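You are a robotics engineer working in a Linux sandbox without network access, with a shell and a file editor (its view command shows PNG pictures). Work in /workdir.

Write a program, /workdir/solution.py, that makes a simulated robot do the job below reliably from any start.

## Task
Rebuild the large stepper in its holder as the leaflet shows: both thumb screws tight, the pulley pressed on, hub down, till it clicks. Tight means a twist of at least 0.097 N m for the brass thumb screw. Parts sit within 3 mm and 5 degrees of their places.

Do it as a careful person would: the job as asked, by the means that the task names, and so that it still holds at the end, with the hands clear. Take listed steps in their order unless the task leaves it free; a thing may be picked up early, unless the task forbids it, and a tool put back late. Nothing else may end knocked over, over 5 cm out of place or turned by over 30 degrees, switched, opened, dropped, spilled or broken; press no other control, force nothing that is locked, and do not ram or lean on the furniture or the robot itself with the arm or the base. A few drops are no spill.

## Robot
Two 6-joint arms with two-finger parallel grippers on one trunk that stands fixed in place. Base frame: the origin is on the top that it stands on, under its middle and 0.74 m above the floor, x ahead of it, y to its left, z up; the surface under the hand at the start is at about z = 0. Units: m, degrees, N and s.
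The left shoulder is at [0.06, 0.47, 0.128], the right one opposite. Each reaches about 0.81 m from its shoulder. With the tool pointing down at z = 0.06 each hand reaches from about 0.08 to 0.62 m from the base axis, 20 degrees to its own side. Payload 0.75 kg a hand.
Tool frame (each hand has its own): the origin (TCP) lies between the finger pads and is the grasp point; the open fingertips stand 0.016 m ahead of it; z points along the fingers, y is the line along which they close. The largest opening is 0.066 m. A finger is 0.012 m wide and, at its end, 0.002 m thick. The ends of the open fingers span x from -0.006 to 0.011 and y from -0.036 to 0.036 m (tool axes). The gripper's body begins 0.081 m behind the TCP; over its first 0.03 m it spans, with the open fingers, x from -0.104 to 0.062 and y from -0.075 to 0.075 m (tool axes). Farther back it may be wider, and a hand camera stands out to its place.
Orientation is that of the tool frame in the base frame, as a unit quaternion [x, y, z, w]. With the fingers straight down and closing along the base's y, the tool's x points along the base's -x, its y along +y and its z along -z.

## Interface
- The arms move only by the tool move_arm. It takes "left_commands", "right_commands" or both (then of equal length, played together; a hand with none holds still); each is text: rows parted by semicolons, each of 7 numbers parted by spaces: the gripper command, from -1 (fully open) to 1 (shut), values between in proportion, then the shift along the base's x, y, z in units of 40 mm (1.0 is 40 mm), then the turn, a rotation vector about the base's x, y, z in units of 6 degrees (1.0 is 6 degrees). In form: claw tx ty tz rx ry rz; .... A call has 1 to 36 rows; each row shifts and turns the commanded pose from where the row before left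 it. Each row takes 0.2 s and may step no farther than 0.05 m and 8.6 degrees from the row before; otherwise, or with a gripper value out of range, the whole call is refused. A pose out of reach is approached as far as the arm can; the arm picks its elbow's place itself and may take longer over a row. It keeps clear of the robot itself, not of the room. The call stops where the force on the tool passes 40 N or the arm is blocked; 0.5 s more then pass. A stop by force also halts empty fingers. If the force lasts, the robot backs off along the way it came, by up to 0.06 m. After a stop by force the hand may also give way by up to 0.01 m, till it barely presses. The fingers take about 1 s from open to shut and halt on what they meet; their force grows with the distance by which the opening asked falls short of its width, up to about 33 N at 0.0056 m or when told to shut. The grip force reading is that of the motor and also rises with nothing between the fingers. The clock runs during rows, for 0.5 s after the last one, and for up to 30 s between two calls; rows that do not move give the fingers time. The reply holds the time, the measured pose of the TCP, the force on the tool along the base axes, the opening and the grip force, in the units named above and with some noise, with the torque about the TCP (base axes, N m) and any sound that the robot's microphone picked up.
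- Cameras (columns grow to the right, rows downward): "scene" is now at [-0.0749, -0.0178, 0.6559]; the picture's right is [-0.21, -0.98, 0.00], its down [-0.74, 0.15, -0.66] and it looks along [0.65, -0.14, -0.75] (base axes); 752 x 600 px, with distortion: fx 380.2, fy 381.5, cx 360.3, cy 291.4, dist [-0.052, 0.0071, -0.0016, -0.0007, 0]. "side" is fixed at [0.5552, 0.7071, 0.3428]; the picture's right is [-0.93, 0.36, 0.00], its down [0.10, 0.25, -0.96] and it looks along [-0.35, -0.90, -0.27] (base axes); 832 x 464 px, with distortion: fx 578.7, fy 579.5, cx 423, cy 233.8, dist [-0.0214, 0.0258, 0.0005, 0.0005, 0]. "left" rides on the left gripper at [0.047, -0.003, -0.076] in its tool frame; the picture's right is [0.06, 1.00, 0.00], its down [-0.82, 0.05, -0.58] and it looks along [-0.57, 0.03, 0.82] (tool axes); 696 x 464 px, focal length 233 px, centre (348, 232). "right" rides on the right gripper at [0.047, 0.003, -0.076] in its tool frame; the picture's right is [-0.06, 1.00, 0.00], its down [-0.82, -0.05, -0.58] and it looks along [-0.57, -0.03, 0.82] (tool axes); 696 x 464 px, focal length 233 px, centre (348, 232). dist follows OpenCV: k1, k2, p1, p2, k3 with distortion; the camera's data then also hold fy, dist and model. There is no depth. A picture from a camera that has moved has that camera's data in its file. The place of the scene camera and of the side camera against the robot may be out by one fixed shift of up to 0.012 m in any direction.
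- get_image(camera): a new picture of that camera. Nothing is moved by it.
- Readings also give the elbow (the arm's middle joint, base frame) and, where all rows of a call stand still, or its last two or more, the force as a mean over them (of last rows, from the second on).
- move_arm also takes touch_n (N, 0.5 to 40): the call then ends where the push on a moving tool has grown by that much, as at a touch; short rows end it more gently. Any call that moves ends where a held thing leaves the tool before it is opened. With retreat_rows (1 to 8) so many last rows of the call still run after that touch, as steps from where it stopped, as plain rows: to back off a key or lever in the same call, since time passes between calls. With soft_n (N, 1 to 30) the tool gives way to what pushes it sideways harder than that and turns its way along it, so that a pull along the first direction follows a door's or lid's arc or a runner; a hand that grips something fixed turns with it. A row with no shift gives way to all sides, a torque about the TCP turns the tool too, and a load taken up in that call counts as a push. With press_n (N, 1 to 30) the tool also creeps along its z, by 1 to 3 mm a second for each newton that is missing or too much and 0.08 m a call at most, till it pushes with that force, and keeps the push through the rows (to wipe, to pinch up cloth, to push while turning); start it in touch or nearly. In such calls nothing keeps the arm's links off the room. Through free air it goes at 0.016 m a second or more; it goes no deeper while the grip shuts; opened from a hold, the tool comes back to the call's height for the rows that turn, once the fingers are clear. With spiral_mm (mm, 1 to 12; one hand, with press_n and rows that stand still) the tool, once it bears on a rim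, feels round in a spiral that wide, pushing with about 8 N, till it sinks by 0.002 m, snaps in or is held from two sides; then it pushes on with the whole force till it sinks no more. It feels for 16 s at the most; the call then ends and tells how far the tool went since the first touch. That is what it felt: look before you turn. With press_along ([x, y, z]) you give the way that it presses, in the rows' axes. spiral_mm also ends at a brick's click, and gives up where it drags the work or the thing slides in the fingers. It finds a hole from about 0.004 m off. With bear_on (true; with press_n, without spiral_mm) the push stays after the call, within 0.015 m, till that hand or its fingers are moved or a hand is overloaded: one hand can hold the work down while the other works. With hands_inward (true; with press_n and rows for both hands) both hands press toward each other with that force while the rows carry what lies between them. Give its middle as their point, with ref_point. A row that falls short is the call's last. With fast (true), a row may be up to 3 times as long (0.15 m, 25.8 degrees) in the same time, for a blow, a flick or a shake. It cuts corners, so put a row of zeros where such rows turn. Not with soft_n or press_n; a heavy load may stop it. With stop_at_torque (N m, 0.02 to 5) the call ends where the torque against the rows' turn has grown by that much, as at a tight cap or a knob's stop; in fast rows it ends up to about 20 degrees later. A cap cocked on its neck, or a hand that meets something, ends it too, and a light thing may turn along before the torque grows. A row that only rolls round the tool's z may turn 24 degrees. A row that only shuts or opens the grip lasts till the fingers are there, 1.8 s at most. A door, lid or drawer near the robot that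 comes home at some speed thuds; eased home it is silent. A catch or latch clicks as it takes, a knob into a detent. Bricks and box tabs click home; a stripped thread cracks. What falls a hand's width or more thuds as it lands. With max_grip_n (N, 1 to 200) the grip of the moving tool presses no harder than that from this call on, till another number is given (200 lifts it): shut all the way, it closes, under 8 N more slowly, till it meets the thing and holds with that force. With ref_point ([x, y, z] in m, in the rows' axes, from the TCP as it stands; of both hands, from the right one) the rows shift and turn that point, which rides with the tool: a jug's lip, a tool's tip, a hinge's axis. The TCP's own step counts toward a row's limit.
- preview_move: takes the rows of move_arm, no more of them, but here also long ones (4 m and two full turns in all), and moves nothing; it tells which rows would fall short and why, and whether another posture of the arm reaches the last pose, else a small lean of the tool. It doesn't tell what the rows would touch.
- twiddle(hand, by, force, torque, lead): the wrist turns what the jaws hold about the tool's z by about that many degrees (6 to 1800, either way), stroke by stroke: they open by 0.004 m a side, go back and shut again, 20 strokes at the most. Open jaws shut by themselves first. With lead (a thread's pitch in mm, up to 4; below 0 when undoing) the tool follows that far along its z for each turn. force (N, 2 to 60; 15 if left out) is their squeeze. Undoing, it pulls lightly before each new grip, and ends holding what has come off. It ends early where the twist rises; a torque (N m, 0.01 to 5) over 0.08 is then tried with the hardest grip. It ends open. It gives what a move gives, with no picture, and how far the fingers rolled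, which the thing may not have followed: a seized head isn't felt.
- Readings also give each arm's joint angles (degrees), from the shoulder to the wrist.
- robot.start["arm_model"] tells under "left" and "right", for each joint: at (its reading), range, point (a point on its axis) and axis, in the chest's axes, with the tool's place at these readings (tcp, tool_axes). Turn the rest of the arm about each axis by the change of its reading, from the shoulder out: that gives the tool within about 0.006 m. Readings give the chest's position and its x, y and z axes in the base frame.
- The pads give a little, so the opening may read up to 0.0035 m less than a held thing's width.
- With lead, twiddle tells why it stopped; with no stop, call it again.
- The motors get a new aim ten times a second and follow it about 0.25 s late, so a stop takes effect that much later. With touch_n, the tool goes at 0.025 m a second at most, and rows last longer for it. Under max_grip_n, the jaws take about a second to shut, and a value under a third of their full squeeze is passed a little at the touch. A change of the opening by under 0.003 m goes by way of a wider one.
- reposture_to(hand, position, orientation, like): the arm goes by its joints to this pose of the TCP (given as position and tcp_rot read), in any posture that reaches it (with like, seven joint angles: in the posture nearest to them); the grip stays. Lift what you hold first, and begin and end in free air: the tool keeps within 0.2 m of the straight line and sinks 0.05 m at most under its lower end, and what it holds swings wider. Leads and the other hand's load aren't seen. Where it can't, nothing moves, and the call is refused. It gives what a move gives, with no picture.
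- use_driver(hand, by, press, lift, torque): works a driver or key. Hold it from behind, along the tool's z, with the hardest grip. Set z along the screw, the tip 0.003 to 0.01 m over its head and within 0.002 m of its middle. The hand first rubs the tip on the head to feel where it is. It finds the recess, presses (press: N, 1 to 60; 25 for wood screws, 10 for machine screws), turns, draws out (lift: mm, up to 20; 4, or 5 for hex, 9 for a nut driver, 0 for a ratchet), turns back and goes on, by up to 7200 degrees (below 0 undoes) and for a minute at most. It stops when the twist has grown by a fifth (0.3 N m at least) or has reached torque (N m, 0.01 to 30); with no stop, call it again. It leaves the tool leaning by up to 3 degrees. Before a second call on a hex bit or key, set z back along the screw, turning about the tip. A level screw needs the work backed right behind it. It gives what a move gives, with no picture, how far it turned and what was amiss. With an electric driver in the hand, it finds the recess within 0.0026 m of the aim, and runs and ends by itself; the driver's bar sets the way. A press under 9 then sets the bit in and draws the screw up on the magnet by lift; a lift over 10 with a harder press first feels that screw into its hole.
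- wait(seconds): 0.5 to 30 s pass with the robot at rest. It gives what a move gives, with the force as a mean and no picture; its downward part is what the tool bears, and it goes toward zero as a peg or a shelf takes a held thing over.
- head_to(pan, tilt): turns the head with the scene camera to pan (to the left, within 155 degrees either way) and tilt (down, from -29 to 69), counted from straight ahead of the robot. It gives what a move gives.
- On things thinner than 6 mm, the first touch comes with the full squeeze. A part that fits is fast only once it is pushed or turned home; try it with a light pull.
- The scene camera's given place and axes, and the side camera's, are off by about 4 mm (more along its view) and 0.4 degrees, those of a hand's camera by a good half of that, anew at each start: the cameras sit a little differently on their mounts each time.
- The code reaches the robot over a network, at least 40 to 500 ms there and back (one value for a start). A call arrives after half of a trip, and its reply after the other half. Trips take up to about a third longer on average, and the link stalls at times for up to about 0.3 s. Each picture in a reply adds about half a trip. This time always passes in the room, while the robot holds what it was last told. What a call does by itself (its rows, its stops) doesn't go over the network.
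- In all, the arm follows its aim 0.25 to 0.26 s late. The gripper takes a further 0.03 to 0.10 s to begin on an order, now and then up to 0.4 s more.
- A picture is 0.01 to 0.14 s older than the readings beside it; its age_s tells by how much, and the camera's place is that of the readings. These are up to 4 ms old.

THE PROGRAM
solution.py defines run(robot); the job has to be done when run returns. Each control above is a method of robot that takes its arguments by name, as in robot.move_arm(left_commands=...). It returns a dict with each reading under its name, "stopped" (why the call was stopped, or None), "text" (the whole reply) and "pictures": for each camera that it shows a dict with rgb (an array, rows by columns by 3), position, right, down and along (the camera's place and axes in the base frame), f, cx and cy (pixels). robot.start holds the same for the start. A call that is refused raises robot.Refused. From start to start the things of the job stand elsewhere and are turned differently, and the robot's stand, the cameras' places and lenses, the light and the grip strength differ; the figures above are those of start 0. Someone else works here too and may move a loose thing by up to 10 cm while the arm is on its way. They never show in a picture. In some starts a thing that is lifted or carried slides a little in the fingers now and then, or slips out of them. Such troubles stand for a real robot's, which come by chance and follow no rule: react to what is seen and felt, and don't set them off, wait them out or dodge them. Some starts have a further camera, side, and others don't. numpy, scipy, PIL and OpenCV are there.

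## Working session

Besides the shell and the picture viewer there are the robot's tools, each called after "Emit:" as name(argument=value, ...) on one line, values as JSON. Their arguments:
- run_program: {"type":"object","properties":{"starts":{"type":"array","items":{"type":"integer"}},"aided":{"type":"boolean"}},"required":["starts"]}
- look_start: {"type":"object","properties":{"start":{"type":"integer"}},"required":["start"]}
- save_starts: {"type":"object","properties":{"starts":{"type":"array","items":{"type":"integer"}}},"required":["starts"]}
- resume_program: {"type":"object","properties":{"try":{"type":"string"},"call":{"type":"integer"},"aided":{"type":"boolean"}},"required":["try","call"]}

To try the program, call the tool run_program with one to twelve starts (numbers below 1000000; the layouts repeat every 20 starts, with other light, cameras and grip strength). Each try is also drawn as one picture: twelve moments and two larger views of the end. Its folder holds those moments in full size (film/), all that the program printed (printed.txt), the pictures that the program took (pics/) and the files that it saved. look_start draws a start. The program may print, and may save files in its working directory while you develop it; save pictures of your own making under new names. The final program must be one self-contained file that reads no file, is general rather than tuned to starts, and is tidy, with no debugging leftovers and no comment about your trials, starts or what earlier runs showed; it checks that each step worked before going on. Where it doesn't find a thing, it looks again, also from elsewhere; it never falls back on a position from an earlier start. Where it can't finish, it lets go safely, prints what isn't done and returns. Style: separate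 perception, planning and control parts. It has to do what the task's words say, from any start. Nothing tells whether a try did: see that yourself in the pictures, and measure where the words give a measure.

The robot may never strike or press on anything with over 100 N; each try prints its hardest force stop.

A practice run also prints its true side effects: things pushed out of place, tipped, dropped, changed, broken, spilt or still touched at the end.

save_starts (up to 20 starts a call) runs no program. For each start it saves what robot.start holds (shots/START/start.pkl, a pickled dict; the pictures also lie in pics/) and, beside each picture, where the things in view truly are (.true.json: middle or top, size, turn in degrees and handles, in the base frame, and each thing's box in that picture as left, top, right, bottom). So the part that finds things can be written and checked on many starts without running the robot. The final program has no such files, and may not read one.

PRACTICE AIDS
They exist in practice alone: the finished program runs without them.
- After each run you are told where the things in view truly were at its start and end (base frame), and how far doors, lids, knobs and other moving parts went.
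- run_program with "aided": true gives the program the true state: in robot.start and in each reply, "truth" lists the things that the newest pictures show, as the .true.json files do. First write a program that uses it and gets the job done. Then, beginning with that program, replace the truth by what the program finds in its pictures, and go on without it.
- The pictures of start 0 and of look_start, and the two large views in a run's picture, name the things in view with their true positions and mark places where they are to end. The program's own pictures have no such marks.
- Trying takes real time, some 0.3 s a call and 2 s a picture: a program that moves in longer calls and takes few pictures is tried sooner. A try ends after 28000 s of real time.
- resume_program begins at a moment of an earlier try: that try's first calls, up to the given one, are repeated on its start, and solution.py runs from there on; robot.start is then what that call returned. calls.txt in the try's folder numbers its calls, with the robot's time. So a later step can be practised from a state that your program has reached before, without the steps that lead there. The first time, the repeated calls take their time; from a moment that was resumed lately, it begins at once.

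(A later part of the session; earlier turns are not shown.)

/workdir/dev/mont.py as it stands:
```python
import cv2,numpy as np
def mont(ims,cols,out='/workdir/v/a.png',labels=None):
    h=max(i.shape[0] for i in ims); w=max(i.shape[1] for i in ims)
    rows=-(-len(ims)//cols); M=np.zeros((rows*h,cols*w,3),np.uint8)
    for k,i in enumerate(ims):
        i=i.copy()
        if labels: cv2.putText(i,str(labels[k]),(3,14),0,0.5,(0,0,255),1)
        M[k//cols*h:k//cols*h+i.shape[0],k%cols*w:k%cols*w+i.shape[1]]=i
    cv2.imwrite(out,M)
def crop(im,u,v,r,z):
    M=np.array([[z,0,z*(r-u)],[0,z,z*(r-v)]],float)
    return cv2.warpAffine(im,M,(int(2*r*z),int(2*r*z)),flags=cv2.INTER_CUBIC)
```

```bash
cd /workdir && sed -n 291,560p src/j_job.py; cat dev/hooks.py
```

```text
    STROKE = 320 * DEG
    TIGHT = 0.097               # N m

    def __init__(self, robot):
        super().__init__(robot)
        self.turns_left, self.twists, self.free_twists = {}, {}, {hand: [] for hand in self.hands}
        self.clicked = False
        self.setbacks = Counter()

    # ---- setting a part in ----
    def sits(self, thing):
        """Whether a part is down on its seat, and turned so that the screws can pass."""
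        kind, off = thing.kind, inverse(self.seat(thing)) @ thing.T
        askew = abs(wrap(yaw_of(off), 2 * np.pi / kind.symmetry)) if kind.symmetry else 0.0
        return (abs(self.height(thing)) < (8 if kind is SCREW else np.clip(kind.gates[-1] / 2, 1.6, 3))
                and np.linalg.norm(off[:2, 3]) < 3 * MM and tilt_of(off) < 5 * DEG
                and askew < (1.8 if kind is STATOR else 4) * DEG and (self.clicked or kind is not PULLEY))

    def settle(self, thing):
        """Takes in that a part sits on its seat: level, at its height and within its play."""
        guide, seat, kind = self.guide(thing), self.seat(thing), thing.kind
        lean, depth = {SCREW: (0.3, 20), ROTOR: (0.4, 0.1)}.get(kind, (0.1, 0.1))
        thing.attach(guide, spread(1, 1) if kind is SCREW else spread(0.3, 0.3))
        yaw = yaw_of(inverse(seat) @ thing.T)
        thing.relabel(turn(-Z * (np.round(yaw / np.pi) * np.pi if kind.symmetry else yaw)))
        sitting = inverse(guide.T) @ seat @ turn(Z * yaw_of(inverse(seat) @ thing.T))
        self.belief.update(self.belief.get(thing), sitting, np.linalg.inv(spread((kind.play, kind.play, depth), (lean, lean, 1e3))))

    def lower(self, hand, thing, goal):
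        """Lowers a held part towards a goal where it may meet something, and looks how far it got."""
        self.arms[hand].bring(thing.T, goal, 0.003, free=False)
        self.shake()
        self.check_hold(hand, thing, self.built())

    def pass_gate(self, hand, thing, gate, over):
        """Pecks at an opening till a held part has entered it; over(height, aside) gives poses on its axis."""
        inside = lambda: self.height(thing) < max(gate - 2.5, 1.3)
        for peck in range(self.PECKS):
            aside = 0.7 * (peck > 1) * np.array([np.cos(2.4 * peck), np.sin(2.4 * peck)])
            if peck or gate == thing.kind.gates[0]:
                self.align(hand, lambda: thing.T, lambda: over(gate + 5, aside), [thing, *self.built()], 1.3, 3.5, inside)
            elif self.height(thing) > gate + 9:
                self.lower(hand, thing, over(gate + 4))
            if not inside():
                self.lower(hand, thing, over(gate - 6, aside))
            if inside():
                return
        raise Trouble(f"the {thing.kind.name} doesn't go in")

    def thread(self, screw):
        """Takes in that a screw passes through its hole in the front cap."""
        point = self.front.estimate().inverse() @ screw.estimate() @ pose(Z * (SCREW.gates[0] - 3 - self.height(screw)) * MM)
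        miss = np.r_[np.array(SCREW_HOLES[self.screws.index(screw)]) * MM - point.T[:2, 3], 0]
        if np.linalg.norm(miss) > 6 * MM:
            raise Trouble("the thumb screw isn't in its hole")
        self.belief.update(point, pose(miss) @ point.T, np.diag([1, 1, 0, 0, 0, 0]) / (0.4 * MM) ** 2)

    def pass_stator(self, hand, screw, yaw):
        """Steers the loose front cap, by the screw that is in it, till the stator's hole takes the screw."""
        gate, lead = SCREW.gates[1], np.zeros(3)
        over = lambda height: pose(lead) @ self.seat(screw, self.stator) @ pose(Z * height * MM) @ turn(Z * yaw)
        self.thread(screw)
        self.lower(hand, screw, over(gate + 5))
        for _ in range(2 * self.PECKS):
            self.thread(screw)
            if self.height(screw) < gate - 2.5:
                return
            around = self.stator.T[:3, :3] @ unit([1, -1, 0])
            askew = around * (around @ (self.seat(screw, self.stator) - self.seat(screw))[:3, 3])
            if np.linalg.norm(askew) < 0.6 * MM and self.height(screw) > gate + 1.5:
                lead = 0.5 * lead
                self.lower(hand, screw, over(gate - 5))
            else:
                lead = askew + unit(askew) * min(np.linalg.norm(askew), 0.7 * MM)
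                self.lower(hand, screw, over(gate + 4))
        raise Trouble("the thumb screw doesn't go into the stator")

    def press_home(self, hand, pulley, over):
        """Presses harder and harder till the click is heard."""
        for depth in 5, 9, 13, 17, 22:
            if "snap" not in self.arms[hand].heard:
                self.lower(hand, pulley, over(-depth))
        self.clicked = "snap" in self.arms[hand].heard

    def set_in(self, hand, thing, yaw):
        kind = thing.kind
        over = lambda height, aside=(0, 0): self.seat(thing) @ pose(np.r_[aside, height] * MM) @ turn(Z * yaw)
        self.travel(hand, over(kind.gates[0] + ARRIVAL) @ inverse(thing.T) @ hand.T)
        if len(self.check_hold(hand, thing, self.built())) < 2:
            raise Trouble("the holder isn't where it was")
        for gate in kind.gates[:1 if kind is SCREW else None]:
            self.pass_gate(hand, thing, gate, over)
        if kind is SCREW:
            self.pass_stator(hand, thing, yaw)
            for height in 20, 1:
                self.lower(hand, thing, over(height))
                self.thread(thing)
        elif kind is PULLEY:
            self.press_home(hand, thing, over)
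        elif self.height(thing) > 1:
            self.lower(hand, thing, over(-5))

    def install(self, thing):
        """Takes a part one move nearer to its seat: onto it, or else to where it can be taken well."""
        if not thing.held:
            self.make_sure_of(thing)
            if self.sits(thing):
                return self.settle(thing)
            plan = self.planner(thing).transfer(thing.T)
            if plan is None:
                self.setbacks[self.install, thing] += 0.5
                return self.shift(thing)
            self.pick(thing, plan)
        hand = thing.parent
        cost, yaw = self.planner(thing).setting(hand, inverse(thing.T) @ hand.T, hand.opening)
        if cost == np.inf or (thing.tries >= 2 and thing.kind is not SCREW):
            self.setbacks[self.install, thing] += 0.5
            return self.put_down(hand, thing)
        thing.tries += 1
        self.call_on(hand)
        self.in_work = thing
        self.set_in(hand, thing, yaw)
        thing.attach(None, spread(0.7, 1.0))
        if thing.kind is SCREW:
            self.settle(thing)
        self.let_go(hand, thing)
        self.shake()
        self.watch(hand, [thing] + [other for other in self.built() if other is not thing])
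        if not self.sits(thing):
            thing.attach(None, 0.0)
            raise Trouble(f"the {thing.kind.name} isn't down on its seat")
        if not thing.seated:
            self.settle(thing)
        self.turns_left[thing] = self.RUN_DOWN
        self.twists.pop(thing, None)

    # ---- tightening ----
    def grip_head(self, hand, screw, stance, roll, squeeze):
        """Takes hold of a screw's head with the wrist rolled to that angle. The wrist rolls there above the shaft."""
        arm = self.arms[hand]
        roll -= hand.angles_for(screw.T @ twist_grip(*stance, 0.0, 0.0).T)[5]
        grip = twist_grip(*stance, roll, 1.5 if squeeze < 20 else PAD_MIDDLE)
        back = hand.angles_for(screw.T @ grip.T)[5] - hand.angles[5]
        if np.linalg.norm((hand.T - screw.T @ grip.T)[:3, 3]) > 0.015:
            self.reach_for(hand, screw, grip, TWIST_OPENING, [self.front])
        else:
            if abs(back) > 5 * DEG:
                arm.move(raised(hand.T, 0.022), 0.008, still=0)
                arm.roll(back)
                self.align_grip(hand, screw, grip, 0.014, [self.front], 2.6, 6)
            self.align_grip(hand, screw, grip, 0.0, [self.front], 1.6, 2)
        arm.set_opening(0, squeeze)
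        if abs(hand.opening - grip.width + MM) > 3 * MM:
            raise Trouble("the fingers missed the thumb screw")

    def leave_head(self, hand, screw):
        self.arms[hand].set_opening(TWIST_OPENING)
        self.belief.loosen(screw, spread((0, 0, 0.7), 0))
        self.shake()

    def run_down(self, hand, screw, stance):
        """Spins a screw in with long strokes. The grip is light, so that it slips once the head is down."""
        arm = self.arms[hand]
        while self.turns_left[screw] > 10 * DEG:
            stroke = min(self.STROKE, self.turns_left[screw])
            self.grip_head(hand, screw, stance, -self.STROKE / 2, 10)
            self.turns_left[screw] -= stroke
            arm.roll(stroke, still=1)
            self.free_twists[hand].append(arm.twist())
            self.leave_head(hand, screw)

    def firm_turn(self, hand, screw, stance):
        """One hard grip, turned in short steps till the screw resists. Gives the twist that it then takes."""
        arm, free, resisted = self.arms[hand], np.mean(self.free_twists[hand] or [0.1]), []
        self.grip_head(hand, screw, stance, hand.angles[5] if hand.angles[5] < 30 * DEG else -self.STROKE / 2, 200)
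        for _ in range(6):
            arm.roll(20 * DEG, 5 * DEG)
            twist = arm.twist(3) - free
            resisted = resisted + [twist] if twist > self.TIGHT / 2 else []
            if len(resisted) == 2:
                break
        self.leave_head(hand, screw)
        return max(resisted, default=0.0)

    def tighten(self, screw):
        plan = plan_twist(self.hands, screw, self.obstacles(but=screw))
        if plan is None:
            raise Trouble("no hand can turn the thumb screw")
        _, hand, *stance = plan
        arm, twists = self.call_on(hand), []
        self.turns_left.setdefault(screw, 0.0)
        self.run_down(hand, screw, stance)
        for _ in range(8):
            twist = self.firm_turn(hand, screw, stance)
            if twist > 0:
                twists.append(twist)
            if len(twists) >= 3 and (max(twists) >= self.TIGHT or len(twists) == 5):
                self.twists[screw] = max(twists)
                return arm.move(raised(hand.T, 0.03), 0.008)
            if not twists and self.height(screw) > 1.3:
                self.turns_left[screw] = (self.height(screw) - 0.7) / self.PITCH * 2 * np.pi
                break
        raise Trouble("the thumb screw doesn't get tight")

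    # ---- the order of things ----
    def finish(self, holder):
        self.park(but=self.nearest_hand(holder.middle))
        self.check_motor(self.nearest_hand(holder.middle))

    def steps_left(self):
        """The leaflet's steps that aren't done, each as a method and its part."""
        return ([(self.install, thing) for thing in self.things[1:-1] if not thing.seated]
                + [(self.tighten, screw) for screw in self.screws if screw not in self.twists or not screw.seated]
                + [(self.install, self.pulley)] * (not self.pulley.seated))

    def next_step(self):
        if not self.holder.found:
            return self.find, self.holder
        steps = self.steps_left()
        if not steps:
            return None if self.motor_checked else (self.finish, self.holder)
        in_the_way = [thing for thing in self.things[1:] if thing is not steps[0][1]
                      and thing.found and not thing.seated and (thing.held or self.over_motor(thing))]
        return (self.shift, in_the_way[0]) if in_the_way else steps[0]

    def attempt(self, method, *arguments):
        try:
            method(*arguments)
        except (Trouble, self.robot.Refused) as trouble:
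            print("Trouble:", trouble)
            return False
        return True

    def run(self):
        fine = True
        while (step := self.next_step()) and self.setbacks[step] < self.TRIES:
            left = len(self.steps_left())
            fine = self.attempt(*step) if fine else self.attempt(self.recover)
            self.setbacks[step] += 0.1 if fine else 1
            self.motor_checked &= not left or bool(self.steps_left())
        self.wind_up()

    def wind_up(self):
        """Leaves nothing in the hands, draws them clear and tells what isn't done."""
        for hand in self.hands:
            for thing in self.held_by(hand):
                if not self.attempt(self.put_down, hand, thing) and thing.held:
                    print(f"The {thing.kind.name} is still in the {hand.name} hand.")
            if not self.held_by(hand) and self.arms[hand].claw > 0.99:
                self.attempt(self.arms[hand].set_opening, release_opening(hand.opening + 0.005))
        self.attempt(self.park)
        for method, thing in self.steps_left():
            print(f"Not done: {method.__name__} the {thing.kind.name}.")
        for twist in self.twists.values():
            if twist < self.TIGHT:
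                print(f"A thumb screw is down, but its twist read only {twist:.3f} N m.")


def run(robot):
    Job(robot).run()

# ---------------- dev hooks (never in the final file) ----------------
import pickle, time, traceback, functools, io, base64, zlib
np.set_printoptions(precision=2, suppress=True, linewidth=220)
U6 = np.r_[[MM]*3, [DEG]*3]
OUT = open('trace.txt', 'w'); RESUME = None
class Rec:
    def __init__(s, robot):
        s._r = robot; s.start = robot.start; s.Refused = robot.Refused; s.log = []; s.truth = {}; s.t = 0; s.dbg = []
        s._note('start', {}, robot.start)
    def _note(s, name, kw, r):
        n = len(s.log); e = dict(r); e['pictures'] = {}
        for c, p in r['pictures'].items():
            e['pictures'][c] = {k: v for k, v in p.items() if k != 'rgb'}
            if SAVE: cv2.imwrite('im%03d_%s.png' % (n, c), np.asarray(p['rgb'])[..., ::-1])
        e['call'] = name; e['kw'] = kw; s.log.append(e); s.t = r.get('t', s.t)
        if r.get('truth'):
            s.truth = {}
            for t in r['truth']: s.truth.setdefault(t['name'], []).append(t)
        if r.get('stopped'): say('STOP', r['stopped'][:250])
        extra = [l for l in r.get('text', '').split('\n') if l and not l.startswith(('t:', 'left', 'right', 'chest', 'head', 'truth', 'stopped'))]
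        extra += [l for l in r.get('text', '').split('\n') if l.startswith(('left ', 'right ')) and 'joints allow' not in l]
        if extra and name != 'get_image' and name != 'start': say('TEXT', extra)
    def __getattr__(s, name):
        if name.startswith('__'): raise AttributeError(name)
        def f(**kw):
            r = getattr(s._r, name)(**kw); s._note(name, kw, r); return r
        return f
REC = None; SAVE = True; JOB = None
def say(*a): print('[%3d %4.0f]' % ((len(REC.log) - 1, REC.t) if REC else (0, 0)), *a, flush=True, file=OUT)
def hook(cls, name, before=None, after=None):
    if not hasattr(cls, name): return
    f = getattr(cls, name)
    @functools.wraps(f)
    def g(*a, **k):
        if before: before(*a, **k)
        r = f(*a, **k)
        if after: after(r, *a, **k)
        return r
    setattr(cls, name, g)
def off_seat(thing, T):
    rel = inverse(JOB.seat(thing)) @ T; y = yaw_of(rel)
    return to_twist(rel @ turn(-Z * (np.round(y / np.pi) * np.pi if thing.kind.symmetry else y))) / U6
def _acc(eyes, hand, thing, fit):
    seen = hand.camera().inverse() @ thing.estimate()
    rel = ''
    try:
        e = off_seat(thing, hand.camera().T @ fit.T)
        if np.linalg.norm(e[:2]) < 20: rel = ' seat%s' % np.round(e, 1)
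    except Exception: pass
    if fit.visible > 0: say('   %s %-13s sup %.2f vis %3.0f sur %.1f %s d%s%s' % (hand.name[0], thing.kind.name, fit.support, fit.visible, fit.surprise, 'ok ' if merit(fit) >= Eyes.CONVINCING else 'meh' if merit(fit) >= Eyes.PASSABLE and fit.visible > 40 else 'BAD', np.round(to_twist(inverse(seen.T) @ fit.T) / U6, 1), rel))
    REC.dbg.append(dict(n=len(REC.log) - 1, cam=hand.name, kind=thing.kind.name, T=fit.T, prior=seen.T, cov=eyes.belief.covariance(seen), sup=fit.support, tool=inverse(hand.camera().T) @ hand.T, opening=hand.opening,
                        others=[(o.kind.name, inverse(hand.camera().T) @ o.T) for o in eyes.things if o.found and o is not thing]))
hook(Eyes, 'accept', before=_acc)
def _sent(r, arm, *a, **k):
    say(' move %s pos %s lag %s F %s open %.1f' % (arm.hand.name[0], np.round(arm.hand.T[:3, 3] * 1e3, 1), (arm.linkage.solve(arm.aim) - arm.hand.angles) / DEG, arm.reading('contact_force'), arm.hand.opening * 1e3))
hook(Arm, 'send', after=_sent)
def _followed(r, arm, targets, still=1, **k):
    step = still * MM; G = arm.hand.pose_for(targets[-1]); T = arm.hand.T; b = unit((G[:3, 3] - arm.linkage.shoulder) * [1, 1, 0]); d = (carry(T, Z * .017) - carry(G, Z * .017)) / MM
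    say('  miss %s step %.0f free %d rad %.1f tan %.1f z %.1f turn %.2f' % (arm.hand.name[0], step / MM, k.get('free', True), d @ b, d @ np.cross(Z, b), d[2], np.linalg.norm(rotation_vector(T @ inverse(G))) / DEG))
hook(Arm, 'follow_angles', after=_followed)
hook(Arm, 'roll', after=lambda r, arm, angle, *a, **k: say('ROLL %.0f twist %.3f lag %s pos %s open %.1f grip %.1f F %s' % (angle / DEG, arm.twist(), (arm.linkage.solve(arm.aim) - arm.hand.angles) / DEG, np.round(arm.hand.T[:3, 3] * 1e3, 1), arm.hand.opening * 1e3, arm.reading('grasp_force'), arm.reading('contact_force'))))
def _pick(job, thing, p):
    say('PICK', thing.kind.name, p.hand.name, 'at', np.round(thing.T[:3, 3] * 1e3), 'tilt %.0f slant %.0f/%.0f cost %.2f' % (tilt_of(thing.T) / DEG, slant(thing.T @ p.grip.T) / DEG, slant(p.grip.T) / DEG, p.cost), np.round(p.hand.angles_for(thing.T @ p.grip.T) / DEG))
hook(Bench, 'pick', before=_pick)
hook(Survey, 'take', after=lambda r, sv, thing, found, camera: say('SURVEY', thing.kind.name, np.round(thing.middle * 1e3), 'tilt %.0f yaw %.0f score %.2f guises %d' % (tilt_of(thing.T) / DEG, yaw_of(thing.T) / DEG, found[0].score, len(thing.guises))))
hook(Survey, 'from_head', after=lambda r, sv, pan: say('HEAD', pan, 'leaflet', sv.leaflet and (np.round(sv.leaflet.T[:2, 3], 3), round(yaw_of(sv.leaflet.T) / DEG), round(sv.leaflet.width, 2)), 'places', len(sv.places), 'clutter', len(sv.clutter)))
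hook(Eyes, 'identify', after=lambda r, eyes, hand, thing, margin: say('IDENT', thing.kind.name, r, thing.identified, np.round(thing.middle * 1e3), 'tilt %.0f yaw %.0f' % (tilt_of(thing.T) / DEG, yaw_of(thing.T) / DEG), getattr(eyes, 'merits', '')))
hook(Job, 'firm_turn', after=lambda r, job, hand, screw, stance: say('FIRM %.3f free %.3f height %.1f tilt %.0f' % (r, np.mean(job.free_twists[hand] or [0]), job.height(screw), stance[1] / DEG)))
hook(Arm, 'twist', after=lambda r, arm, readings=1: readings > 1 and say('   twist %.3f' % r))
hook(Bench, 'put_down', after=lambda r, job, hand, thing: say('PUT', thing.kind.name, np.round(thing.middle * 1e3), 'tilt %.1f' % (tilt_of(thing.T) / DEG)))
hook(Job, 'lower', after=lambda r, job, hand, thing, goal, *a, **k: say('LOWER', thing.kind.name, 'to', np.round(off_seat(thing, goal)[:3], 1), 'got', np.round(off_seat(thing, thing.T), 1)))
hook(Job, 'settle', before=lambda job, thing, *a, **k: say('SETTLE', thing.kind.name, np.round(off_seat(thing, thing.T), 1)))
for _c in (Bench, Job):
    for _n in [n for n in vars(_c) if n in ('install', 'inspect', 'set_in', 'let_go', 'tighten', 'press_home', 'put_down', 'recover', 'shift', 'find', 'check_motor', 'doubt', 'wind_up', 'finish')]:
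        hook(_c, _n, before=lambda *a, _n=_n, **k: say('==', _n, [x.kind.name for x in a if isinstance(x, Thing)]))
hook(Trouble, '__init__', before=lambda t, *a: say('TROUBLE', *a))
class _P(pickle.Pickler):
    def persistent_id(s, o):
        if o is REC: return 'REC'
        if o is REC.start: return 'START'
        if isinstance(o, (type, Kind)): return next((k for k, v in globals().items() if v is o), None)
class _U(pickle.Unpickler):
    def persistent_load(s, k): return REC.start if k == 'START' else globals()[k]
def _check(job, *a):
    with open('check%03d.pkl' % (len(REC.log) - 1), 'wb') as f: _P(f).dump({k: v for k, v in vars(job).items() if k != 'setbacks'})
hook(Job, 'attempt', before=_check)
_init = Job.__init__
def _new(job, robot):
    global JOB; JOB = job
    if RESUME: vars(job).update(_U(io.BytesIO(zlib.decompress(base64.b64decode(RESUME)))).load()); job.setbacks = Counter()
    else: _init(job, robot)
Job.__init__ = _new
_run = run
def run(robot):
    global REC
    REC = Rec(robot); t0 = time.time()
    try: _run(REC)
    except Exception: say(traceback.format_exc()); print(traceback.format_exc()[-600:])
    finally:
        if SAVE: pickle.dump((REC.log, REC.dbg), open('log.pkl', 'wb'))
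        for h in JOB.hands: say(h.name, 'offsets', JOB.belief.values[h.name, 'offsets'] / DEG, 'slack', JOB.arms[h].slack.state[6:] / DEG)
        print('END left %d twists %s calls %d robot %.0f s real %.0f s cpu %.0f s' % (len(JOB.steps_left()), np.round(list(JOB.twists.values()), 3).tolist(), len(REC.log), REC.t, time.time() - t0, time.process_time()))
```

```bash
cd /workdir && ls runs | tail -30; ls runs/017_start301 | grep -v '^im\|^check' ; cat runs/017_start301/printed.txt; grep -n "FIRM\|TROUBLE\|SETTLE\|PICK" runs/017_start301/trace.txt; cat dev/x_tight.py; cat dev/twist_stats.py; cat dev/lib.py; cat dev/ed.py
```

```text
013_start2
015_start200
015_start202
015_start203
015_start204
015_start207
015_start210
015_start211
015_start215
015_start218
015_start219
016_start300
016_start303
016_start307
016_start311
016_start314
016_start317
017_start301
017_start302
017_start304
017_start305
017_start306
017_start308
017_start309
017_start310
017_start312
017_start313
017_start314
017_start319
018_start306
calls.txt
film
film.png
log.pkl
pics
printed.txt
solution.py
trace.txt
END left 0 twists [0.105, 0.118] calls 430 robot 694 s real 1353 s cpu 34 s
31:[ 12   29] PICK rear end cap left at [430. 265.   9.] tilt 0 slant 10/10 cost 1.70 [-30.  16. 108.   1.  42. -17.]
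65:[ 32   62] SETTLE rear end cap [ 0.2 -0.3  0.6  0.3  0.5  0.2]
72:[ 34   70] PICK stator left at [434. 183.   8.] tilt 0 slant 0/0 cost 0.05 [-37.  29.  84.  -2.  63. -33.]
110:[ 53  101] SETTLE stator [-1.2  0.4  0.6  0.8 -0.3 -0.1]
117:[ 55  106] PICK rotor left at [481.  40.   1.] tilt 0 slant 20/20 cost 0.40 [-47.  40.  61.   0.  55. -10.]
200:[ 86  148] SETTLE rotor [ 0.1 -0.2  1.4 -0.8  0.9 -0. ]
228:[ 95  170] PICK front end cap right at [ 251. -219.    8.] tilt 0 slant 20/20 cost 0.80 [ 59.  -4. 138. -23.  31.  52.]
300:[122  210] SETTLE front end cap [ 0.2 -0.5  0.3 -0.6 -0.3 -0. ]
307:[124  215] PICK thumb screw right at [ 336. -199.    8.] tilt 0 slant 30/30 cost 0.84 [ 52.  -3. 126. -29.  35.  53.]
382:[147  248] SETTLE thumb screw [ 0.7 -0.1  4.8 -0.2 -0.5 -0. ]
400:[153  259] PICK thumb screw right at [ 395. -206.    8.] tilt 0 slant 20/20 cost 0.57 [ 37.   6. 111.   0.  43.  -3.]
485:[180  295] SETTLE thumb screw [ 0.5  0.2  5.3 -0.3 -0.5 -0. ]
604:[268  444] FIRM 0.099 free 0.084 height -0.4 tilt 0
613:[278  455] FIRM 0.105 free 0.084 height 0.3 tilt 0
624:[291  470] FIRM 0.100 free 0.084 height 0.2 tilt 0
742:[382  621] FIRM 0.118 free 0.087 height -1.2 tilt 0
751:[392  633] FIRM 0.110 free 0.087 height -0.6 tilt 0
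760:[402  644] FIRM 0.066 free 0.087 height -0.5 tilt 0
769:[405  650] PICK pulley left at [412.  94.  -1.] tilt 0 slant 0/0 cost 0.50 [-47.  39.  71.  -2.  66. -49.]
837:[426  685] SETTLE pulley [-0.2 -0.7 -0.8  0.8  0.2 -0. ]

def _yaw(job, hand, screw):
    r = job.robot.get_image(camera='scene'); p = screw.T[:2, 3]
    s = [t for t in r.get('truth', []) if t['name'] == 'brass thumb screw']
    return min(s, key=lambda t: np.linalg.norm(np.array(t['centre'][:2]) - p))['yaw'] if s else None
def _exp(job):
    for k, screw in enumerate(job.screws):
        _, hand, *stance = plan_twist(job.hands, screw, job.obstacles(but=screw)); arm = job.call_on(hand)
        job.turns_left[screw] = 2170 * DEG if k == 0 else 2240 * DEG
        job.run_down(hand, screw, stance); free = np.mean(job.free_twists[hand])
        say('X down', _yaw(job, hand, screw), 'free %.3f' % free)
        def stroke(n, angle, pace):
            job.grip_head(hand, screw, stance, hand.angles[5] if hand.angles[5] < 30 * DEG else -job.STROKE / 2, 200)
            out = []
            for _ in range(n):
                arm.roll(angle * DEG, pace * DEG); t = arm.twist() - free; out.append('%.2f@%s' % (t, _yaw(job, hand, screw)))
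            g = arm.reading('grasp_force'); job.leave_head(hand, screw); say('X', angle, pace, 'grip', g, ' '.join(out), 'end', _yaw(job, hand, screw))
        if k == 0:
            stroke(16, 5, 5); stroke(8, 5, 5)
            for _ in range(4): stroke(3, 20, 5)
            for _ in range(2): stroke(3, 20, 20)
            stroke(10, -5, 5)
        else:
            for _ in range(2): stroke(3, 20, 20)
            for _ in range(2): stroke(3, 20, 2)
            for tq in (0.1, 0.13, 0.2):
                job.grip_head(hand, screw, stance, hand.angles[5] if hand.angles[5] < 30 * DEG else -job.STROKE / 2, 200)
                r = arm.note(job.robot.twiddle(hand=hand.name, by=40, force=60, torque=tq)); arm.guess_aim(); arm.claw = claw_for(TWIST_OPENING)
                say('X twiddle', tq, _yaw(job, hand, screw), r['stopped'], [l for l in r['text'].split('\n') if not l.startswith(('t:', 'left_', 'right_', 'chest', 'head', 'truth'))])
                job.leave_head(hand, screw)
        arm.move(raised(hand.T, 0.03), 0.008)
Job.run = _exp
from lib import *
for run in sorted(glob.glob('/workdir/runs/%s_*'%sys.argv[1])):
    run=run.split('/')[-1]; L,D=load(run); seq=[]; free=[]; k=0
    tq=lambda e,h: -np.array(e[h+'_wrist_torque'])@read_pose(e,h)[:3,2]
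    for n,e in enumerate(L):
        for h in 'left','right':
            t=e['kw'].get(h+'_commands')
            if not t: continue
            r=rows_of(t)
            if 'max_grip_n' in e['kw']: k=0
            if r[0,0]>.99 and np.abs(r[:,1:4]).max()==0 and np.linalg.norm(r[0,4:])>0:
                if len(r)>8: free.append(tq(e,h))
                elif len(r)==4 and n+2<len(L):
                    k+=1; seq.append([k,e[h+'_grasp_force']]+[tq(L[n+j],h) for j in range(3)]+[np.linalg.norm(e[h+'_contact_force'][:2])])
    if seq:
        a=np.array(seq); f=np.mean(free[:6]+free[7:13])
        print(run,'grip %.0f free %.3f n %d'%(a[:,1].mean(),f,len(a)),'first roll',(a[a[:,0]==1,2:5].mean(0)-f).round(3).tolist(),'later',(a[a[:,0]>1,2:5].mean(0)-f).round(3).tolist(),'sd1 %.3f Flat %.1f'%(a[:,2].std(),a[:,5].mean()))
import sys,glob,pickle,json,time; sys.path.insert(0,'/workdir/dev')
for _f in sorted(glob.glob('/workdir/src/*.py')): exec(compile(open(_f).read(),_f,'exec'))
from mont import *
np.set_printoptions(precision=2,suppress=True,linewidth=220)
KINDS={k.name:k for k in (HOLDER,REAR_CAP,STATOR,ROTOR,FRONT_CAP,SCREW,PULLEY)}
U6=np.r_[[MM]*3,[DEG]*3]
def load(run): return pickle.load(open(f'/workdir/runs/{run}/log.pkl','rb'))
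def view_of(run,L,n,cam=None):
    cam=cam or list(L[n]['pictures'])[0]; c=dict(L[n]['pictures'][cam]); c['rgb']=cv2.imread(f'/workdir/runs/{run}/im%03d_%s.png'%(n,cam))[...,::-1]; return View(c)
def screens_of(d):
    return [(fingers_shape(d['opening']),d['tool'],.8*MM)]+[(KINDS[k].shape,T,0.) for k,T in d['others'] if np.linalg.norm(T[:3,3]-d['T'][:3,3])<.12]
def overlay(run,L,D,n,size=500,r=None,dots=True):
    v=view_of(run,L,n); ds=[(d,trace(v,KINDS[d['kind']].shape,d['T'],screens_of(d))) for d in D if d['n']==n]
    ds=[x for x in ds if len(x[1].pixels)]
    px=np.vstack([t.pixels for d,t in ds if d['kind']!='holder' or len(ds)==1] or [np.array([[0,0],[696,464]])]); c=(px.max(0)+px.min(0))/2
    r=r or (px.max(0)-px.min(0)).max()/2+25; z=size/2/r
    im=crop((255*(v.rgb[...,::-1]/255)**0.7).astype(np.uint8),*c,r,z)
    for d,t in ds if dots else ():
        for p,w in zip(t.pixels,t.weights): cv2.circle(im,tuple(((p-c+r)*z*16).astype(int)),14,(0,255,0) if d['sup']>.55 else (0,0,255),-1,cv2.LINE_AA,4)
    return im
def rows_of(text): return np.array([[float(x) for x in r.split()] for r in text.split(';')])
def aims(L,h):
    """integrated commanded pose per call; segment number grows at each reset"""
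    A=read_pose(L[0],h); seg=0
    for n,e in enumerate(L):
        t=e['kw'].get(h+'_commands'); mine=t or e['kw'].get('hand')==h
        if t:
            for r in rows_of(t): A=pose(A[:3,3]+r[1:4]*.04,(turn(r[4:]*6*DEG)@A)[:3,:3])
        if mine:
            if e['stopped'] or not t or 'press_n' in e['kw']: A=read_pose(e,h); seg+=1
            yield n,e,A,seg
def plot(series,out='/workdir/v/a.png',cols=3,W=520,H=300):
    ims=[]
    for title,x,y,c in series:
        im=np.full((H,W,3),255,np.uint8); x,y=np.array(x,float),np.array(y,float); x0,x1,y0,y1=x.min(),x.max(),y.min(),y.max()
        for a,b,k in zip(x,y,np.broadcast_to(c,x.shape)): cv2.circle(im,(int(10+(a-x0)/(x1-x0+1e-9)*(W-20)),int(H-10-(b-y0)/(y1-y0+1e-9)*(H-30))),2,[(200,0,0),(0,0,220),(0,150,0),(0,150,200),(150,0,150),(0,0,0)][int(k)%6],-1)
        cv2.putText(im,'%s x[%.2f %.2f] y[%.2f %.2f]'%(title,x0,x1,y0,y1),(3,12),0,.45,(0,0,0),1); cv2.rectangle(im,(0,0),(W-1,H-1),(0,0,0)); ims.append(im)
    mont(ims,cols,out)
class _U(pickle.Unpickler):
    def persistent_load(s,k): return None if k in('REC','START') else globals()[k]
def job_at(run,n):
    import __main__
    for k,v in list(globals().items()):
        if isinstance(v,type): setattr(__main__,k,v)
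    job=Job.__new__(Job); vars(job).update(_U(open(f'/workdir/runs/{run}/check%03d.pkl'%n,'rb')).load()); return job
def sub(path, old, new, count=1):
    path = '/workdir/' + path
    s = open(path).read()
    assert s.count(old) >= 1, ('missing', old[:70])
    assert count != 1 or s.count(old) == 1, ('many', old[:70])
    open(path, 'w').write(s.replace(old, new))
```

```bash
cd /workdir && for d in runs/017_start*; do echo "== $d"; grep "TROUBLE" $d/trace.txt | cut -c1-150 | head -8; done; cat runs/018*/printed.txt | head -60
```

```text
== runs/017_start301
== runs/017_start302
[ 26   47] TROUBLE the rear end cap has slid in the fingers
[ 58  111] TROUBLE the stator isn't where it was seen
[108  202] TROUBLE the right arm was stopped: stopped in row 11 (right hand): the held thing left the tool; the commanded pose is now the measured one
[155  271] TROUBLE the right arm was stopped: stopped in row 7 (right hand): the held thing left the tool; the commanded pose is now the measured one
[463  720] TROUBLE no hand can take the pulley
[466  727] TROUBLE no hand can take the pulley
[467  727] TROUBLE no hand can take the pulley
[468  727] TROUBLE no hand can take the pulley
== runs/017_start304
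[ 41   85] TROUBLE the stator isn't where it was seen
[428  721] TROUBLE no hand can take the pulley
[431  729] TROUBLE no hand can take the pulley
[432  729] TROUBLE no hand can take the pulley
[433  729] TROUBLE no hand can take the pulley
== runs/017_start305
[113  170] TROUBLE the rotor isn't down on its seat
[149  218] TROUBLE the rotor isn't down on its seat
[170  250] TROUBLE the rotor has slid in the fingers
[208  299] TROUBLE the rotor isn't down on its seat
[581  773] TROUBLE no hand can take the pulley
[584  779] TROUBLE no hand can take the pulley
[585  779] TROUBLE no hand can take the pulley
[586  779] TROUBLE no hand can take the pulley
== runs/017_start306
[401  561] TROUBLE no hand can take the pulley
[404  568] TROUBLE no hand can take the pulley
[405  568] TROUBLE no hand can take the pulley
[406  568] TROUBLE no hand can take the pulley
== runs/017_start308
[449  762] TROUBLE no hand can take the pulley
[452  769] TROUBLE no hand can take the pulley
[453  769] TROUBLE no hand can take the pulley
[454  769] TROUBLE no hand can take the pulley
== runs/017_start309
[ 62   78] TROUBLE the rear end cap doesn't go in
[156  218] TROUBLE no hand can take the front end cap
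[159  224] TROUBLE no hand can take the front end cap
[160  224] TROUBLE no hand can take the front end cap
[161  224] TROUBLE no hand can take the front end cap
== runs/017_start310
[287  550] TROUBLE the left arm was stopped: stopped in row 4 (left hand): the held thing left the tool; the commanded pose is now the measured one
[514  924] TROUBLE no hand can take the pulley
[517  933] TROUBLE no hand can take the pulley
[518  933] TROUBLE no hand can take the pulley
[519  933] TROUBLE no hand can take the pulley
== runs/017_start312
[416  557] TROUBLE no hand can take the pulley
[419  564] TROUBLE no hand can take the pulley
[420  564] TROUBLE no hand can take the pulley
[421  564] TROUBLE no hand can take the pulley
== runs/017_start313
[ 93  133] TROUBLE the rotor isn't down on its seat
[404  572] TROUBLE no hand can take the pulley
[407  580] TROUBLE no hand can take the pulley
[408  580] TROUBLE no hand can take the pulley
[409  580] TROUBLE no hand can take the pulley
== runs/017_start314
[424  599] TROUBLE no hand can take the pulley
[427  605] TROUBLE no hand can take the pulley
[428  605] TROUBLE no hand can take the pulley
[429  605] TROUBLE no hand can take the pulley
== runs/017_start319
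[ 93  142] TROUBLE the stator doesn't go in
[517  838] TROUBLE no hand can take the pulley
[520  846] TROUBLE no hand can take the pulley
[521  846] TROUBLE no hand can take the pulley
[522  846] TROUBLE no hand can take the pulley
  try: _run(REC)
         ~~~~^^^^^
  File "solution.py", line 2224, in run
    Job(robot).run()
    ~~~~~~~~~~~~~~^^
  File "solution.py", line 2337, in _exp
    job.run_down(hand, screw, stance); free = np.mean(job.free_twists[hand])
    ~~~~~~~~~~~~^^^^^^^^^^^^^^^^^^^^^
  File "solution.py", line 2130, in run_down
    self.grip_head(hand, screw, stance, -self.STROKE / 2, 10)
    ~~~~~~~~~~~~~~^^^^^^^^^^^^^^^^^^^^^^^^^^^^^^^^^^^^^^^^^^^
  File "solution.py", line 2118, in grip_head
    raise Trouble("the fingers missed the thumb screw")
<run_path>.Trouble: the fingers missed the thumb screw

END left 3 twists [] calls 275 robot 533 s real 753 s cpu 13 s
```

```bash
cd /workdir && grep -h "HEAD" runs/01[567]_start*/trace.txt | cut -c1-130 | awk '!s[$0]++' | head -50; cat dev/stest.py | head -60
```

```text
[  4    8] HEAD 0 leaflet (array([0.54, 0.05]), 0, np.float64(0.43)) places 149 clutter 4
[ 48   83] HEAD 0 leaflet (array([0.54, 0.05]), 0, np.float64(0.43)) places 152 clutter 3
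[  4    8] HEAD 0 leaflet (array([0.53, 0.06]), 1, np.float64(0.43)) places 157 clutter 3
[  4    8] HEAD 0 leaflet (array([0.54, 0.03]), 0, np.float64(0.43)) places 144 clutter 3
[  4    9] HEAD 0 leaflet (array([0.49, 0.04]), 2, np.float64(0.44)) places 129 clutter 4
[  4    8] HEAD 0 leaflet (array([0.47, 0.05]), 1, np.float64(0.43)) places 125 clutter 4
[ 81  129] HEAD 0 leaflet (array([0.47, 0.05]), 1, np.float64(0.43)) places 141 clutter 3
[ 90  151] HEAD 0 leaflet (array([0.47, 0.05]), 1, np.float64(0.43)) places 137 clutter 3
[ 91  151] HEAD 0 leaflet (array([0.47, 0.05]), 1, np.float64(0.43)) places 137 clutter 3
[ 92  151] HEAD 0 leaflet (array([0.47, 0.05]), 1, np.float64(0.43)) places 138 clutter 3
[  4    8] HEAD 0 leaflet (array([0.56, 0.04]), 0, np.float64(0.43)) places 145 clutter 4
[  4    8] HEAD 0 leaflet (array([0.54, 0.06]), 0, np.float64(0.43)) places 153 clutter 3
[  4    8] HEAD 0 leaflet (array([ 0.51, -0.01]), -5, np.float64(0.43)) places 151 clutter 3
[ 29   54] HEAD 0 leaflet (array([ 0.51, -0.01]), -5, np.float64(0.43)) places 155 clutter 4
[ 61  119] HEAD 0 leaflet (array([ 0.51, -0.01]), -5, np.float64(0.43)) places 154 clutter 4
[112  209] HEAD 0 leaflet (array([ 0.51, -0.01]), -5, np.float64(0.43)) places 164 clutter 3
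[159  279] HEAD 0 leaflet (array([ 0.51, -0.01]), -5, np.float64(0.43)) places 166 clutter 3
[466  727] HEAD 0 leaflet (array([ 0.51, -0.01]), -5, np.float64(0.43)) places 170 clutter 3
[467  727] HEAD 0 leaflet (array([ 0.51, -0.01]), -5, np.float64(0.43)) places 169 clutter 3
[468  727] HEAD 0 leaflet (array([ 0.51, -0.01]), -5, np.float64(0.43)) places 170 clutter 3
[  4    8] HEAD 0 leaflet (array([0.53, 0.03]), 1, np.float64(0.44)) places 139 clutter 4
[ 44   93] HEAD 0 leaflet (array([0.53, 0.03]), 1, np.float64(0.44)) places 142 clutter 4
[431  729] HEAD 0 leaflet (array([0.53, 0.03]), 1, np.float64(0.44)) places 151 clutter 3
[432  729] HEAD 0 leaflet (array([0.53, 0.03]), 1, np.float64(0.44)) places 151 clutter 3
[433  729] HEAD 0 leaflet (array([0.53, 0.03]), 1, np.float64(0.44)) places 151 clutter 3
[  4    8] HEAD 0 leaflet (array([ 0.54, -0.01]), 0, np.float64(0.43)) places 126 clutter 4
[116  176] HEAD 0 leaflet (array([ 0.54, -0.01]), 0, np.float64(0.43)) places 134 clutter 3
[152  225] HEAD 0 leaflet (array([ 0.54, -0.01]), 0, np.float64(0.43)) places 136 clutter 3
[173  257] HEAD 0 leaflet (array([ 0.54, -0.01]), 0, np.float64(0.43)) places 136 clutter 3
[211  305] HEAD 0 leaflet (array([ 0.54, -0.01]), 0, np.float64(0.43)) places 137 clutter 3
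[584  779] HEAD 0 leaflet (array([ 0.54, -0.01]), 0, np.float64(0.43)) places 148 clutter 4
[585  779] HEAD 0 leaflet (array([ 0.54, -0.01]), 0, np.float64(0.43)) places 148 clutter 4
[586  779] HEAD 0 leaflet (array([ 0.54, -0.01]), 0, np.float64(0.43)) places 148 clutter 4
[  4    8] HEAD 0 leaflet (array([ 0.53, -0.11]), 1, np.float64(0.43)) places 129 clutter 4
[404  568] HEAD 0 leaflet (array([ 0.53, -0.11]), 1, np.float64(0.43)) places 143 clutter 4
[405  568] HEAD 0 leaflet (array([ 0.53, -0.11]), 1, np.float64(0.43)) places 143 clutter 4
[406  568] HEAD 0 leaflet (array([ 0.53, -0.11]), 1, np.float64(0.43)) places 143 clutter 4
[  4    8] HEAD 0 leaflet (array([0.54, 0.01]), -4, np.float64(0.62)) places 131 clutter 3
[452  769] HEAD 0 leaflet (array([0.54, 0.01]), -4, np.float64(0.62)) places 154 clutter 3
[453  769] HEAD 0 leaflet (array([0.54, 0.01]), -4, np.float64(0.62)) places 154 clutter 3
[454  769] HEAD 0 leaflet (array([0.54, 0.01]), -4, np.float64(0.62)) places 155 clutter 3
[  4    8] HEAD 0 leaflet (array([ 0.49, -0.03]), -2, np.float64(0.64)) places 127 clutter 4
[ 65   86] HEAD 0 leaflet (array([ 0.49, -0.03]), -2, np.float64(0.64)) places 125 clutter 4
[159  224] HEAD 0 leaflet (array([ 0.49, -0.03]), -2, np.float64(0.64)) places 139 clutter 4
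[160  224] HEAD 0 leaflet (array([ 0.49, -0.03]), -2, np.float64(0.64)) places 139 clutter 4
[161  224] HEAD 0 leaflet (array([ 0.49, -0.03]), -2, np.float64(0.64)) places 139 clutter 4
[  4    9] HEAD 0 leaflet (array([0.54, 0.06]), 1, np.float64(0.43)) places 139 clutter 3
[291  558] HEAD 0 leaflet (array([0.54, 0.06]), 1, np.float64(0.43)) places 163 clutter 2
[517  933] HEAD 0 leaflet (array([0.54, 0.06]), 1, np.float64(0.43)) places 163 clutter 3
[518  933] HEAD 0 leaflet (array([0.54, 0.06]), 1, np.float64(0.43)) places 163 clutter 3
from lib import *
NAMES = {'motor holder': HOLDER, 'wound stator': STATOR, 'rear end cap': REAR_CAP, 'front end cap': FRONT_CAP, 'toothed rotor': ROTOR, 'brass thumb screw': SCREW, 'blue belt pulley': PULLEY}
def mid(kind,T): return carry(T,np.array([0,-3.5*(kind is REAR_CAP),kind.height/2])*MM)
def case(s):
    if os.path.exists(f'/workdir/shots/{s}'):
        st=pickle.load(open(f'/workdir/shots/{s}/start.pkl','rb')); return st,st['pictures']['scene'],[x for x in json.load(open(f'/workdir/shots/{s}/pics/000_scene.true.json'))['things'] if 'tilt' in x]
    run=f'015_start{s}'; L,D=load(run); c=dict(L[4]['pictures']['scene']); c['rgb']=cv2.imread(f'/workdir/runs/{run}/im004_scene.png')[...,::-1]
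    return L[0],c,[x for x in L[4]['truth'] if 'tilt' in x]
import os
class R:
    def __init__(s,p): s.p=p
    def head_to(s,**k): pass
    def get_image(s,camera): return {'pictures':{'scene':s.p}}
def survey_of(s):
    st,pic,tr=case(s); b=Belief(); things=[Thing(b,k) for k in (HOLDER,REAR_CAP,STATOR,ROTOR,FRONT_CAP,SCREW,SCREW,PULLEY)]
    sv=Survey(R(pic),b,things); sc={}; tk=sv.take
    def take(thing,found,camera):
        g=found[0]; sc[thing]=(g.score,max([x.score for x in found if not x.near(g.middle,.05) and thing.kind is not SCREW],default=0)); tk(thing,found,camera)
    sv.take=take; sv.from_head(0); return sv,things,tr,sc,pic
if __name__=='__main__':
  for s in [int(a) for a in sys.argv[1:]]:
    t0=time.time(); sv,things,tr,sc,pic=survey_of(s); out='%3d'%s; E={}
    for th in things:
        T=[x for x in tr if NAMES.get(x['name']) is th.kind]
        if th.found and T: x=min(T,key=lambda x:np.linalg.norm(mid(th.kind,th.T)-x['centre'])); E[th]=((mid(th.kind,th.T)-x['centre'])[:2]*1e3,x)
    m=np.median([e for e,x in E.values()],axis=0); out+=' off%.0f w%.2f'%(np.linalg.norm(m),sv.leaflet.width)
    for th in things:
        k=th.kind
        if th not in E: out+=' | %s NONE!!'%k.name[:4]; continue
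        e,x=E[th]; e=np.linalg.norm(e-m); ye=wrap(yaw_of(th.T)/DEG-x['yaw'],360/k.symmetry if k is HOLDER else 90) if k.symmetry else tilt_of(th.T)/DEG-x['tilt']
        if k is ROTOR: out+=' G%s'%[(int(np.linalg.norm((mid(k,th.T@g)-x['centre'])[:2]*1e3-m)),int(tilt_of(th.T@g)/DEG-x['tilt'])) for _,g in th.guises]
        out+=' | %s %.2f/%.2f%s'%(k.name[:2],*sc[th],' e%.0f y%.0f!!'%(e,ye) if e>12 or abs(ye)>9 else '')
    print(out,'%.0fs'%(time.time()-t0),flush=True)
```

```bash
cd /workdir && grep "LOWER\|TROUBLE\|==" runs/017_start309/trace.txt | sed -n 1,30p | cut -c1-160; echo; grep "LOWER\|TROUBLE\|==" runs/017_start319/trace.txt | sed -n 1,40p | cut -c1-160
```

```text
[  0    0] == find ['holder']
[  4    8] == install ['rear end cap']
[  4    8] == check_motor []
[ 10   22] == inspect ['rear end cap']
[ 21   40] == set_in ['rear end cap']
[ 30   54] LOWER rear end cap to [ 0.1 -0.1 -1.2] got [ 0.3 -0.2  3.4 -1.9 -0.2  0.1]
[ 34   57] LOWER rear end cap to [-0.   0.  -1.2] got [ 0.4 -0.9  3.2 -3.  -0.5  0.3]
[ 38   60] LOWER rear end cap to [ 0.1 -0.8 -1.2] got [ 0.8 -2.9  4.8 -1.3 -0.1  0.1]
[ 42   63] LOWER rear end cap to [ 0.6  0.5 -1.2] got [ 0.4 -0.4  3.9 -0.8  0.1 -0.1]
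[ 48   67] LOWER rear end cap to [-0.7 -0.  -1.2] got [ 0.3 -1.9  2.8 -5.7 -0.7  0.2]
[ 52   70] LOWER rear end cap to [ 0.6 -0.5 -1.2] got [ 0.7 -0.4  4.4 -0.3  0.2 -0.1]
[ 58   75] LOWER rear end cap to [-0.2  0.7 -1.2] got [ 0.3  0.5  2.7 -0.2  0.4 -0. ]
[ 62   78] LOWER rear end cap to [-0.4 -0.6 -1.2] got [-0.1 -2.8  3.2 -5.7  0.5 -0. ]
[ 62   78] TROUBLE the rear end cap doesn't go in
[ 62   78] == recover []
[ 65   86] == install ['rear end cap']
[ 65   86] == put_down ['rear end cap']
[ 70   95] == let_go ['rear end cap']
[ 74   99] == install ['rear end cap']
[ 74   99] == check_motor []
[ 85  116] == set_in ['rear end cap']
[ 91  125] LOWER rear end cap to [ 0.  -0.  -1.2] got [ 0.5  0.   0.4 -0.2 -0.8  0.2]
[ 91  125] == let_go ['rear end cap']
[ 95  129] == install ['stator']
[ 95  129] == inspect ['stator']
[106  146] == set_in ['stator']
[112  157] LOWER stator to [ 0.  -0.1 -3.5] got [ 0.3 -0.5  0.6  0.  -0.5  0.1]
[112  157] == let_go ['stator']
[116  161] == install ['rotor']
[117  165] == check_motor []

[  0    0] == find ['holder']
[  4    8] == install ['rear end cap']
[  4    8] == check_motor []
[ 10   24] == inspect ['rear end cap']
[ 21   44] == set_in ['rear end cap']
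[ 28   59] LOWER rear end cap to [-0.  -0.  -1.2] got [-0.3 -0.2  0.7  0.3  0.1 -0.2]
[ 28   59] == let_go ['rear end cap']
[ 32   64] == install ['stator']
[ 32   64] == inspect ['stator']
[ 43   85] == set_in ['stator']
[ 53  100] LOWER stator to [-0.2 -0.3 -3.5] got [ 2.  -0.6  3.2 -0.2 -1.  -0.3]
[ 61  108] LOWER stator to [-0.3 -0.2 -3.5] got [ 1.8 -1.   3.  -0.4 -0.7 -0.3]
[ 69  116] LOWER stator to [-0.2 -0.7 -3.5] got [ 1.6 -1.3  3.  -0.3 -0.6 -0.3]
[ 75  123] LOWER stator to [ 0.2  0.5 -3.5] got [ 3.   0.4  3.6  0.3 -0.9 -0.2]
[ 81  129] LOWER stator to [-0.7 -0.1 -3.5] got [ 1.4 -1.2  3.  -0.5 -0.5 -0.3]
[ 85  133] LOWER stator to [ 0.6 -0.4 -3.5] got [ 1.3 -0.4  3.2 -0.3 -0.4 -0.1]
[ 89  137] LOWER stator to [-0.1  0.6 -3.5] got [ 2.   0.3  3.3  0.2 -0.5 -0.1]
[ 93  142] LOWER stator to [-0.5 -0.6 -3.5] got [ 1.3 -1.2  2.8 -0.6 -0.3 -0.2]
[ 93  142] TROUBLE the stator doesn't go in
[ 93  142] == recover []
[ 96  150] == install ['stator']
[ 96  150] == check_motor []
[ 98  156] == set_in ['stator']
[106  167] LOWER stator to [-0.1  0.1 -3.5] got [ 1.  -0.4  0.7 -0.  -0.4 -0.2]
[106  167] == let_go ['stator']
[110  172] == install ['rotor']
[111  177] == check_motor []
[117  190] == inspect ['rotor']
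[119  195] == shift ['rotor']
[132  217] == put_down ['rotor']
[138  233] == let_go ['rotor']
[142  239] == install ['rotor']
[152  260] == set_in ['rotor']
[158  271] LOWER rotor to [-0. -0. 41.] got [-0.2  0.  40.2  0.3 -0.2  0. ]
[160  273] LOWER rotor to [-0.1 -0.  34.6] got [ 0.4 -0.1 36.7  0.1 -0.3 -0. ]
[162  276] LOWER rotor to [-0.1  0.  24.6] got [-0.3 -0.1 25.1  0.3  0.7  0. ]
[164  278] LOWER rotor to [-0.1  0.  11. ] got [ 0.  -0.4 11.2 -0.1  0.4 -0. ]
[166  281] LOWER rotor to [-0.1 -0.1  1. ] got [-0.9 -0.4  2.7 -0.7  0.5 -0. ]
[168  284] LOWER rotor to [ 0.1 -0.2 -5. ] got [-0.8  0.6 -0.6  0.4 -0.4  0. ]
[168  284] == let_go ['rotor']
```

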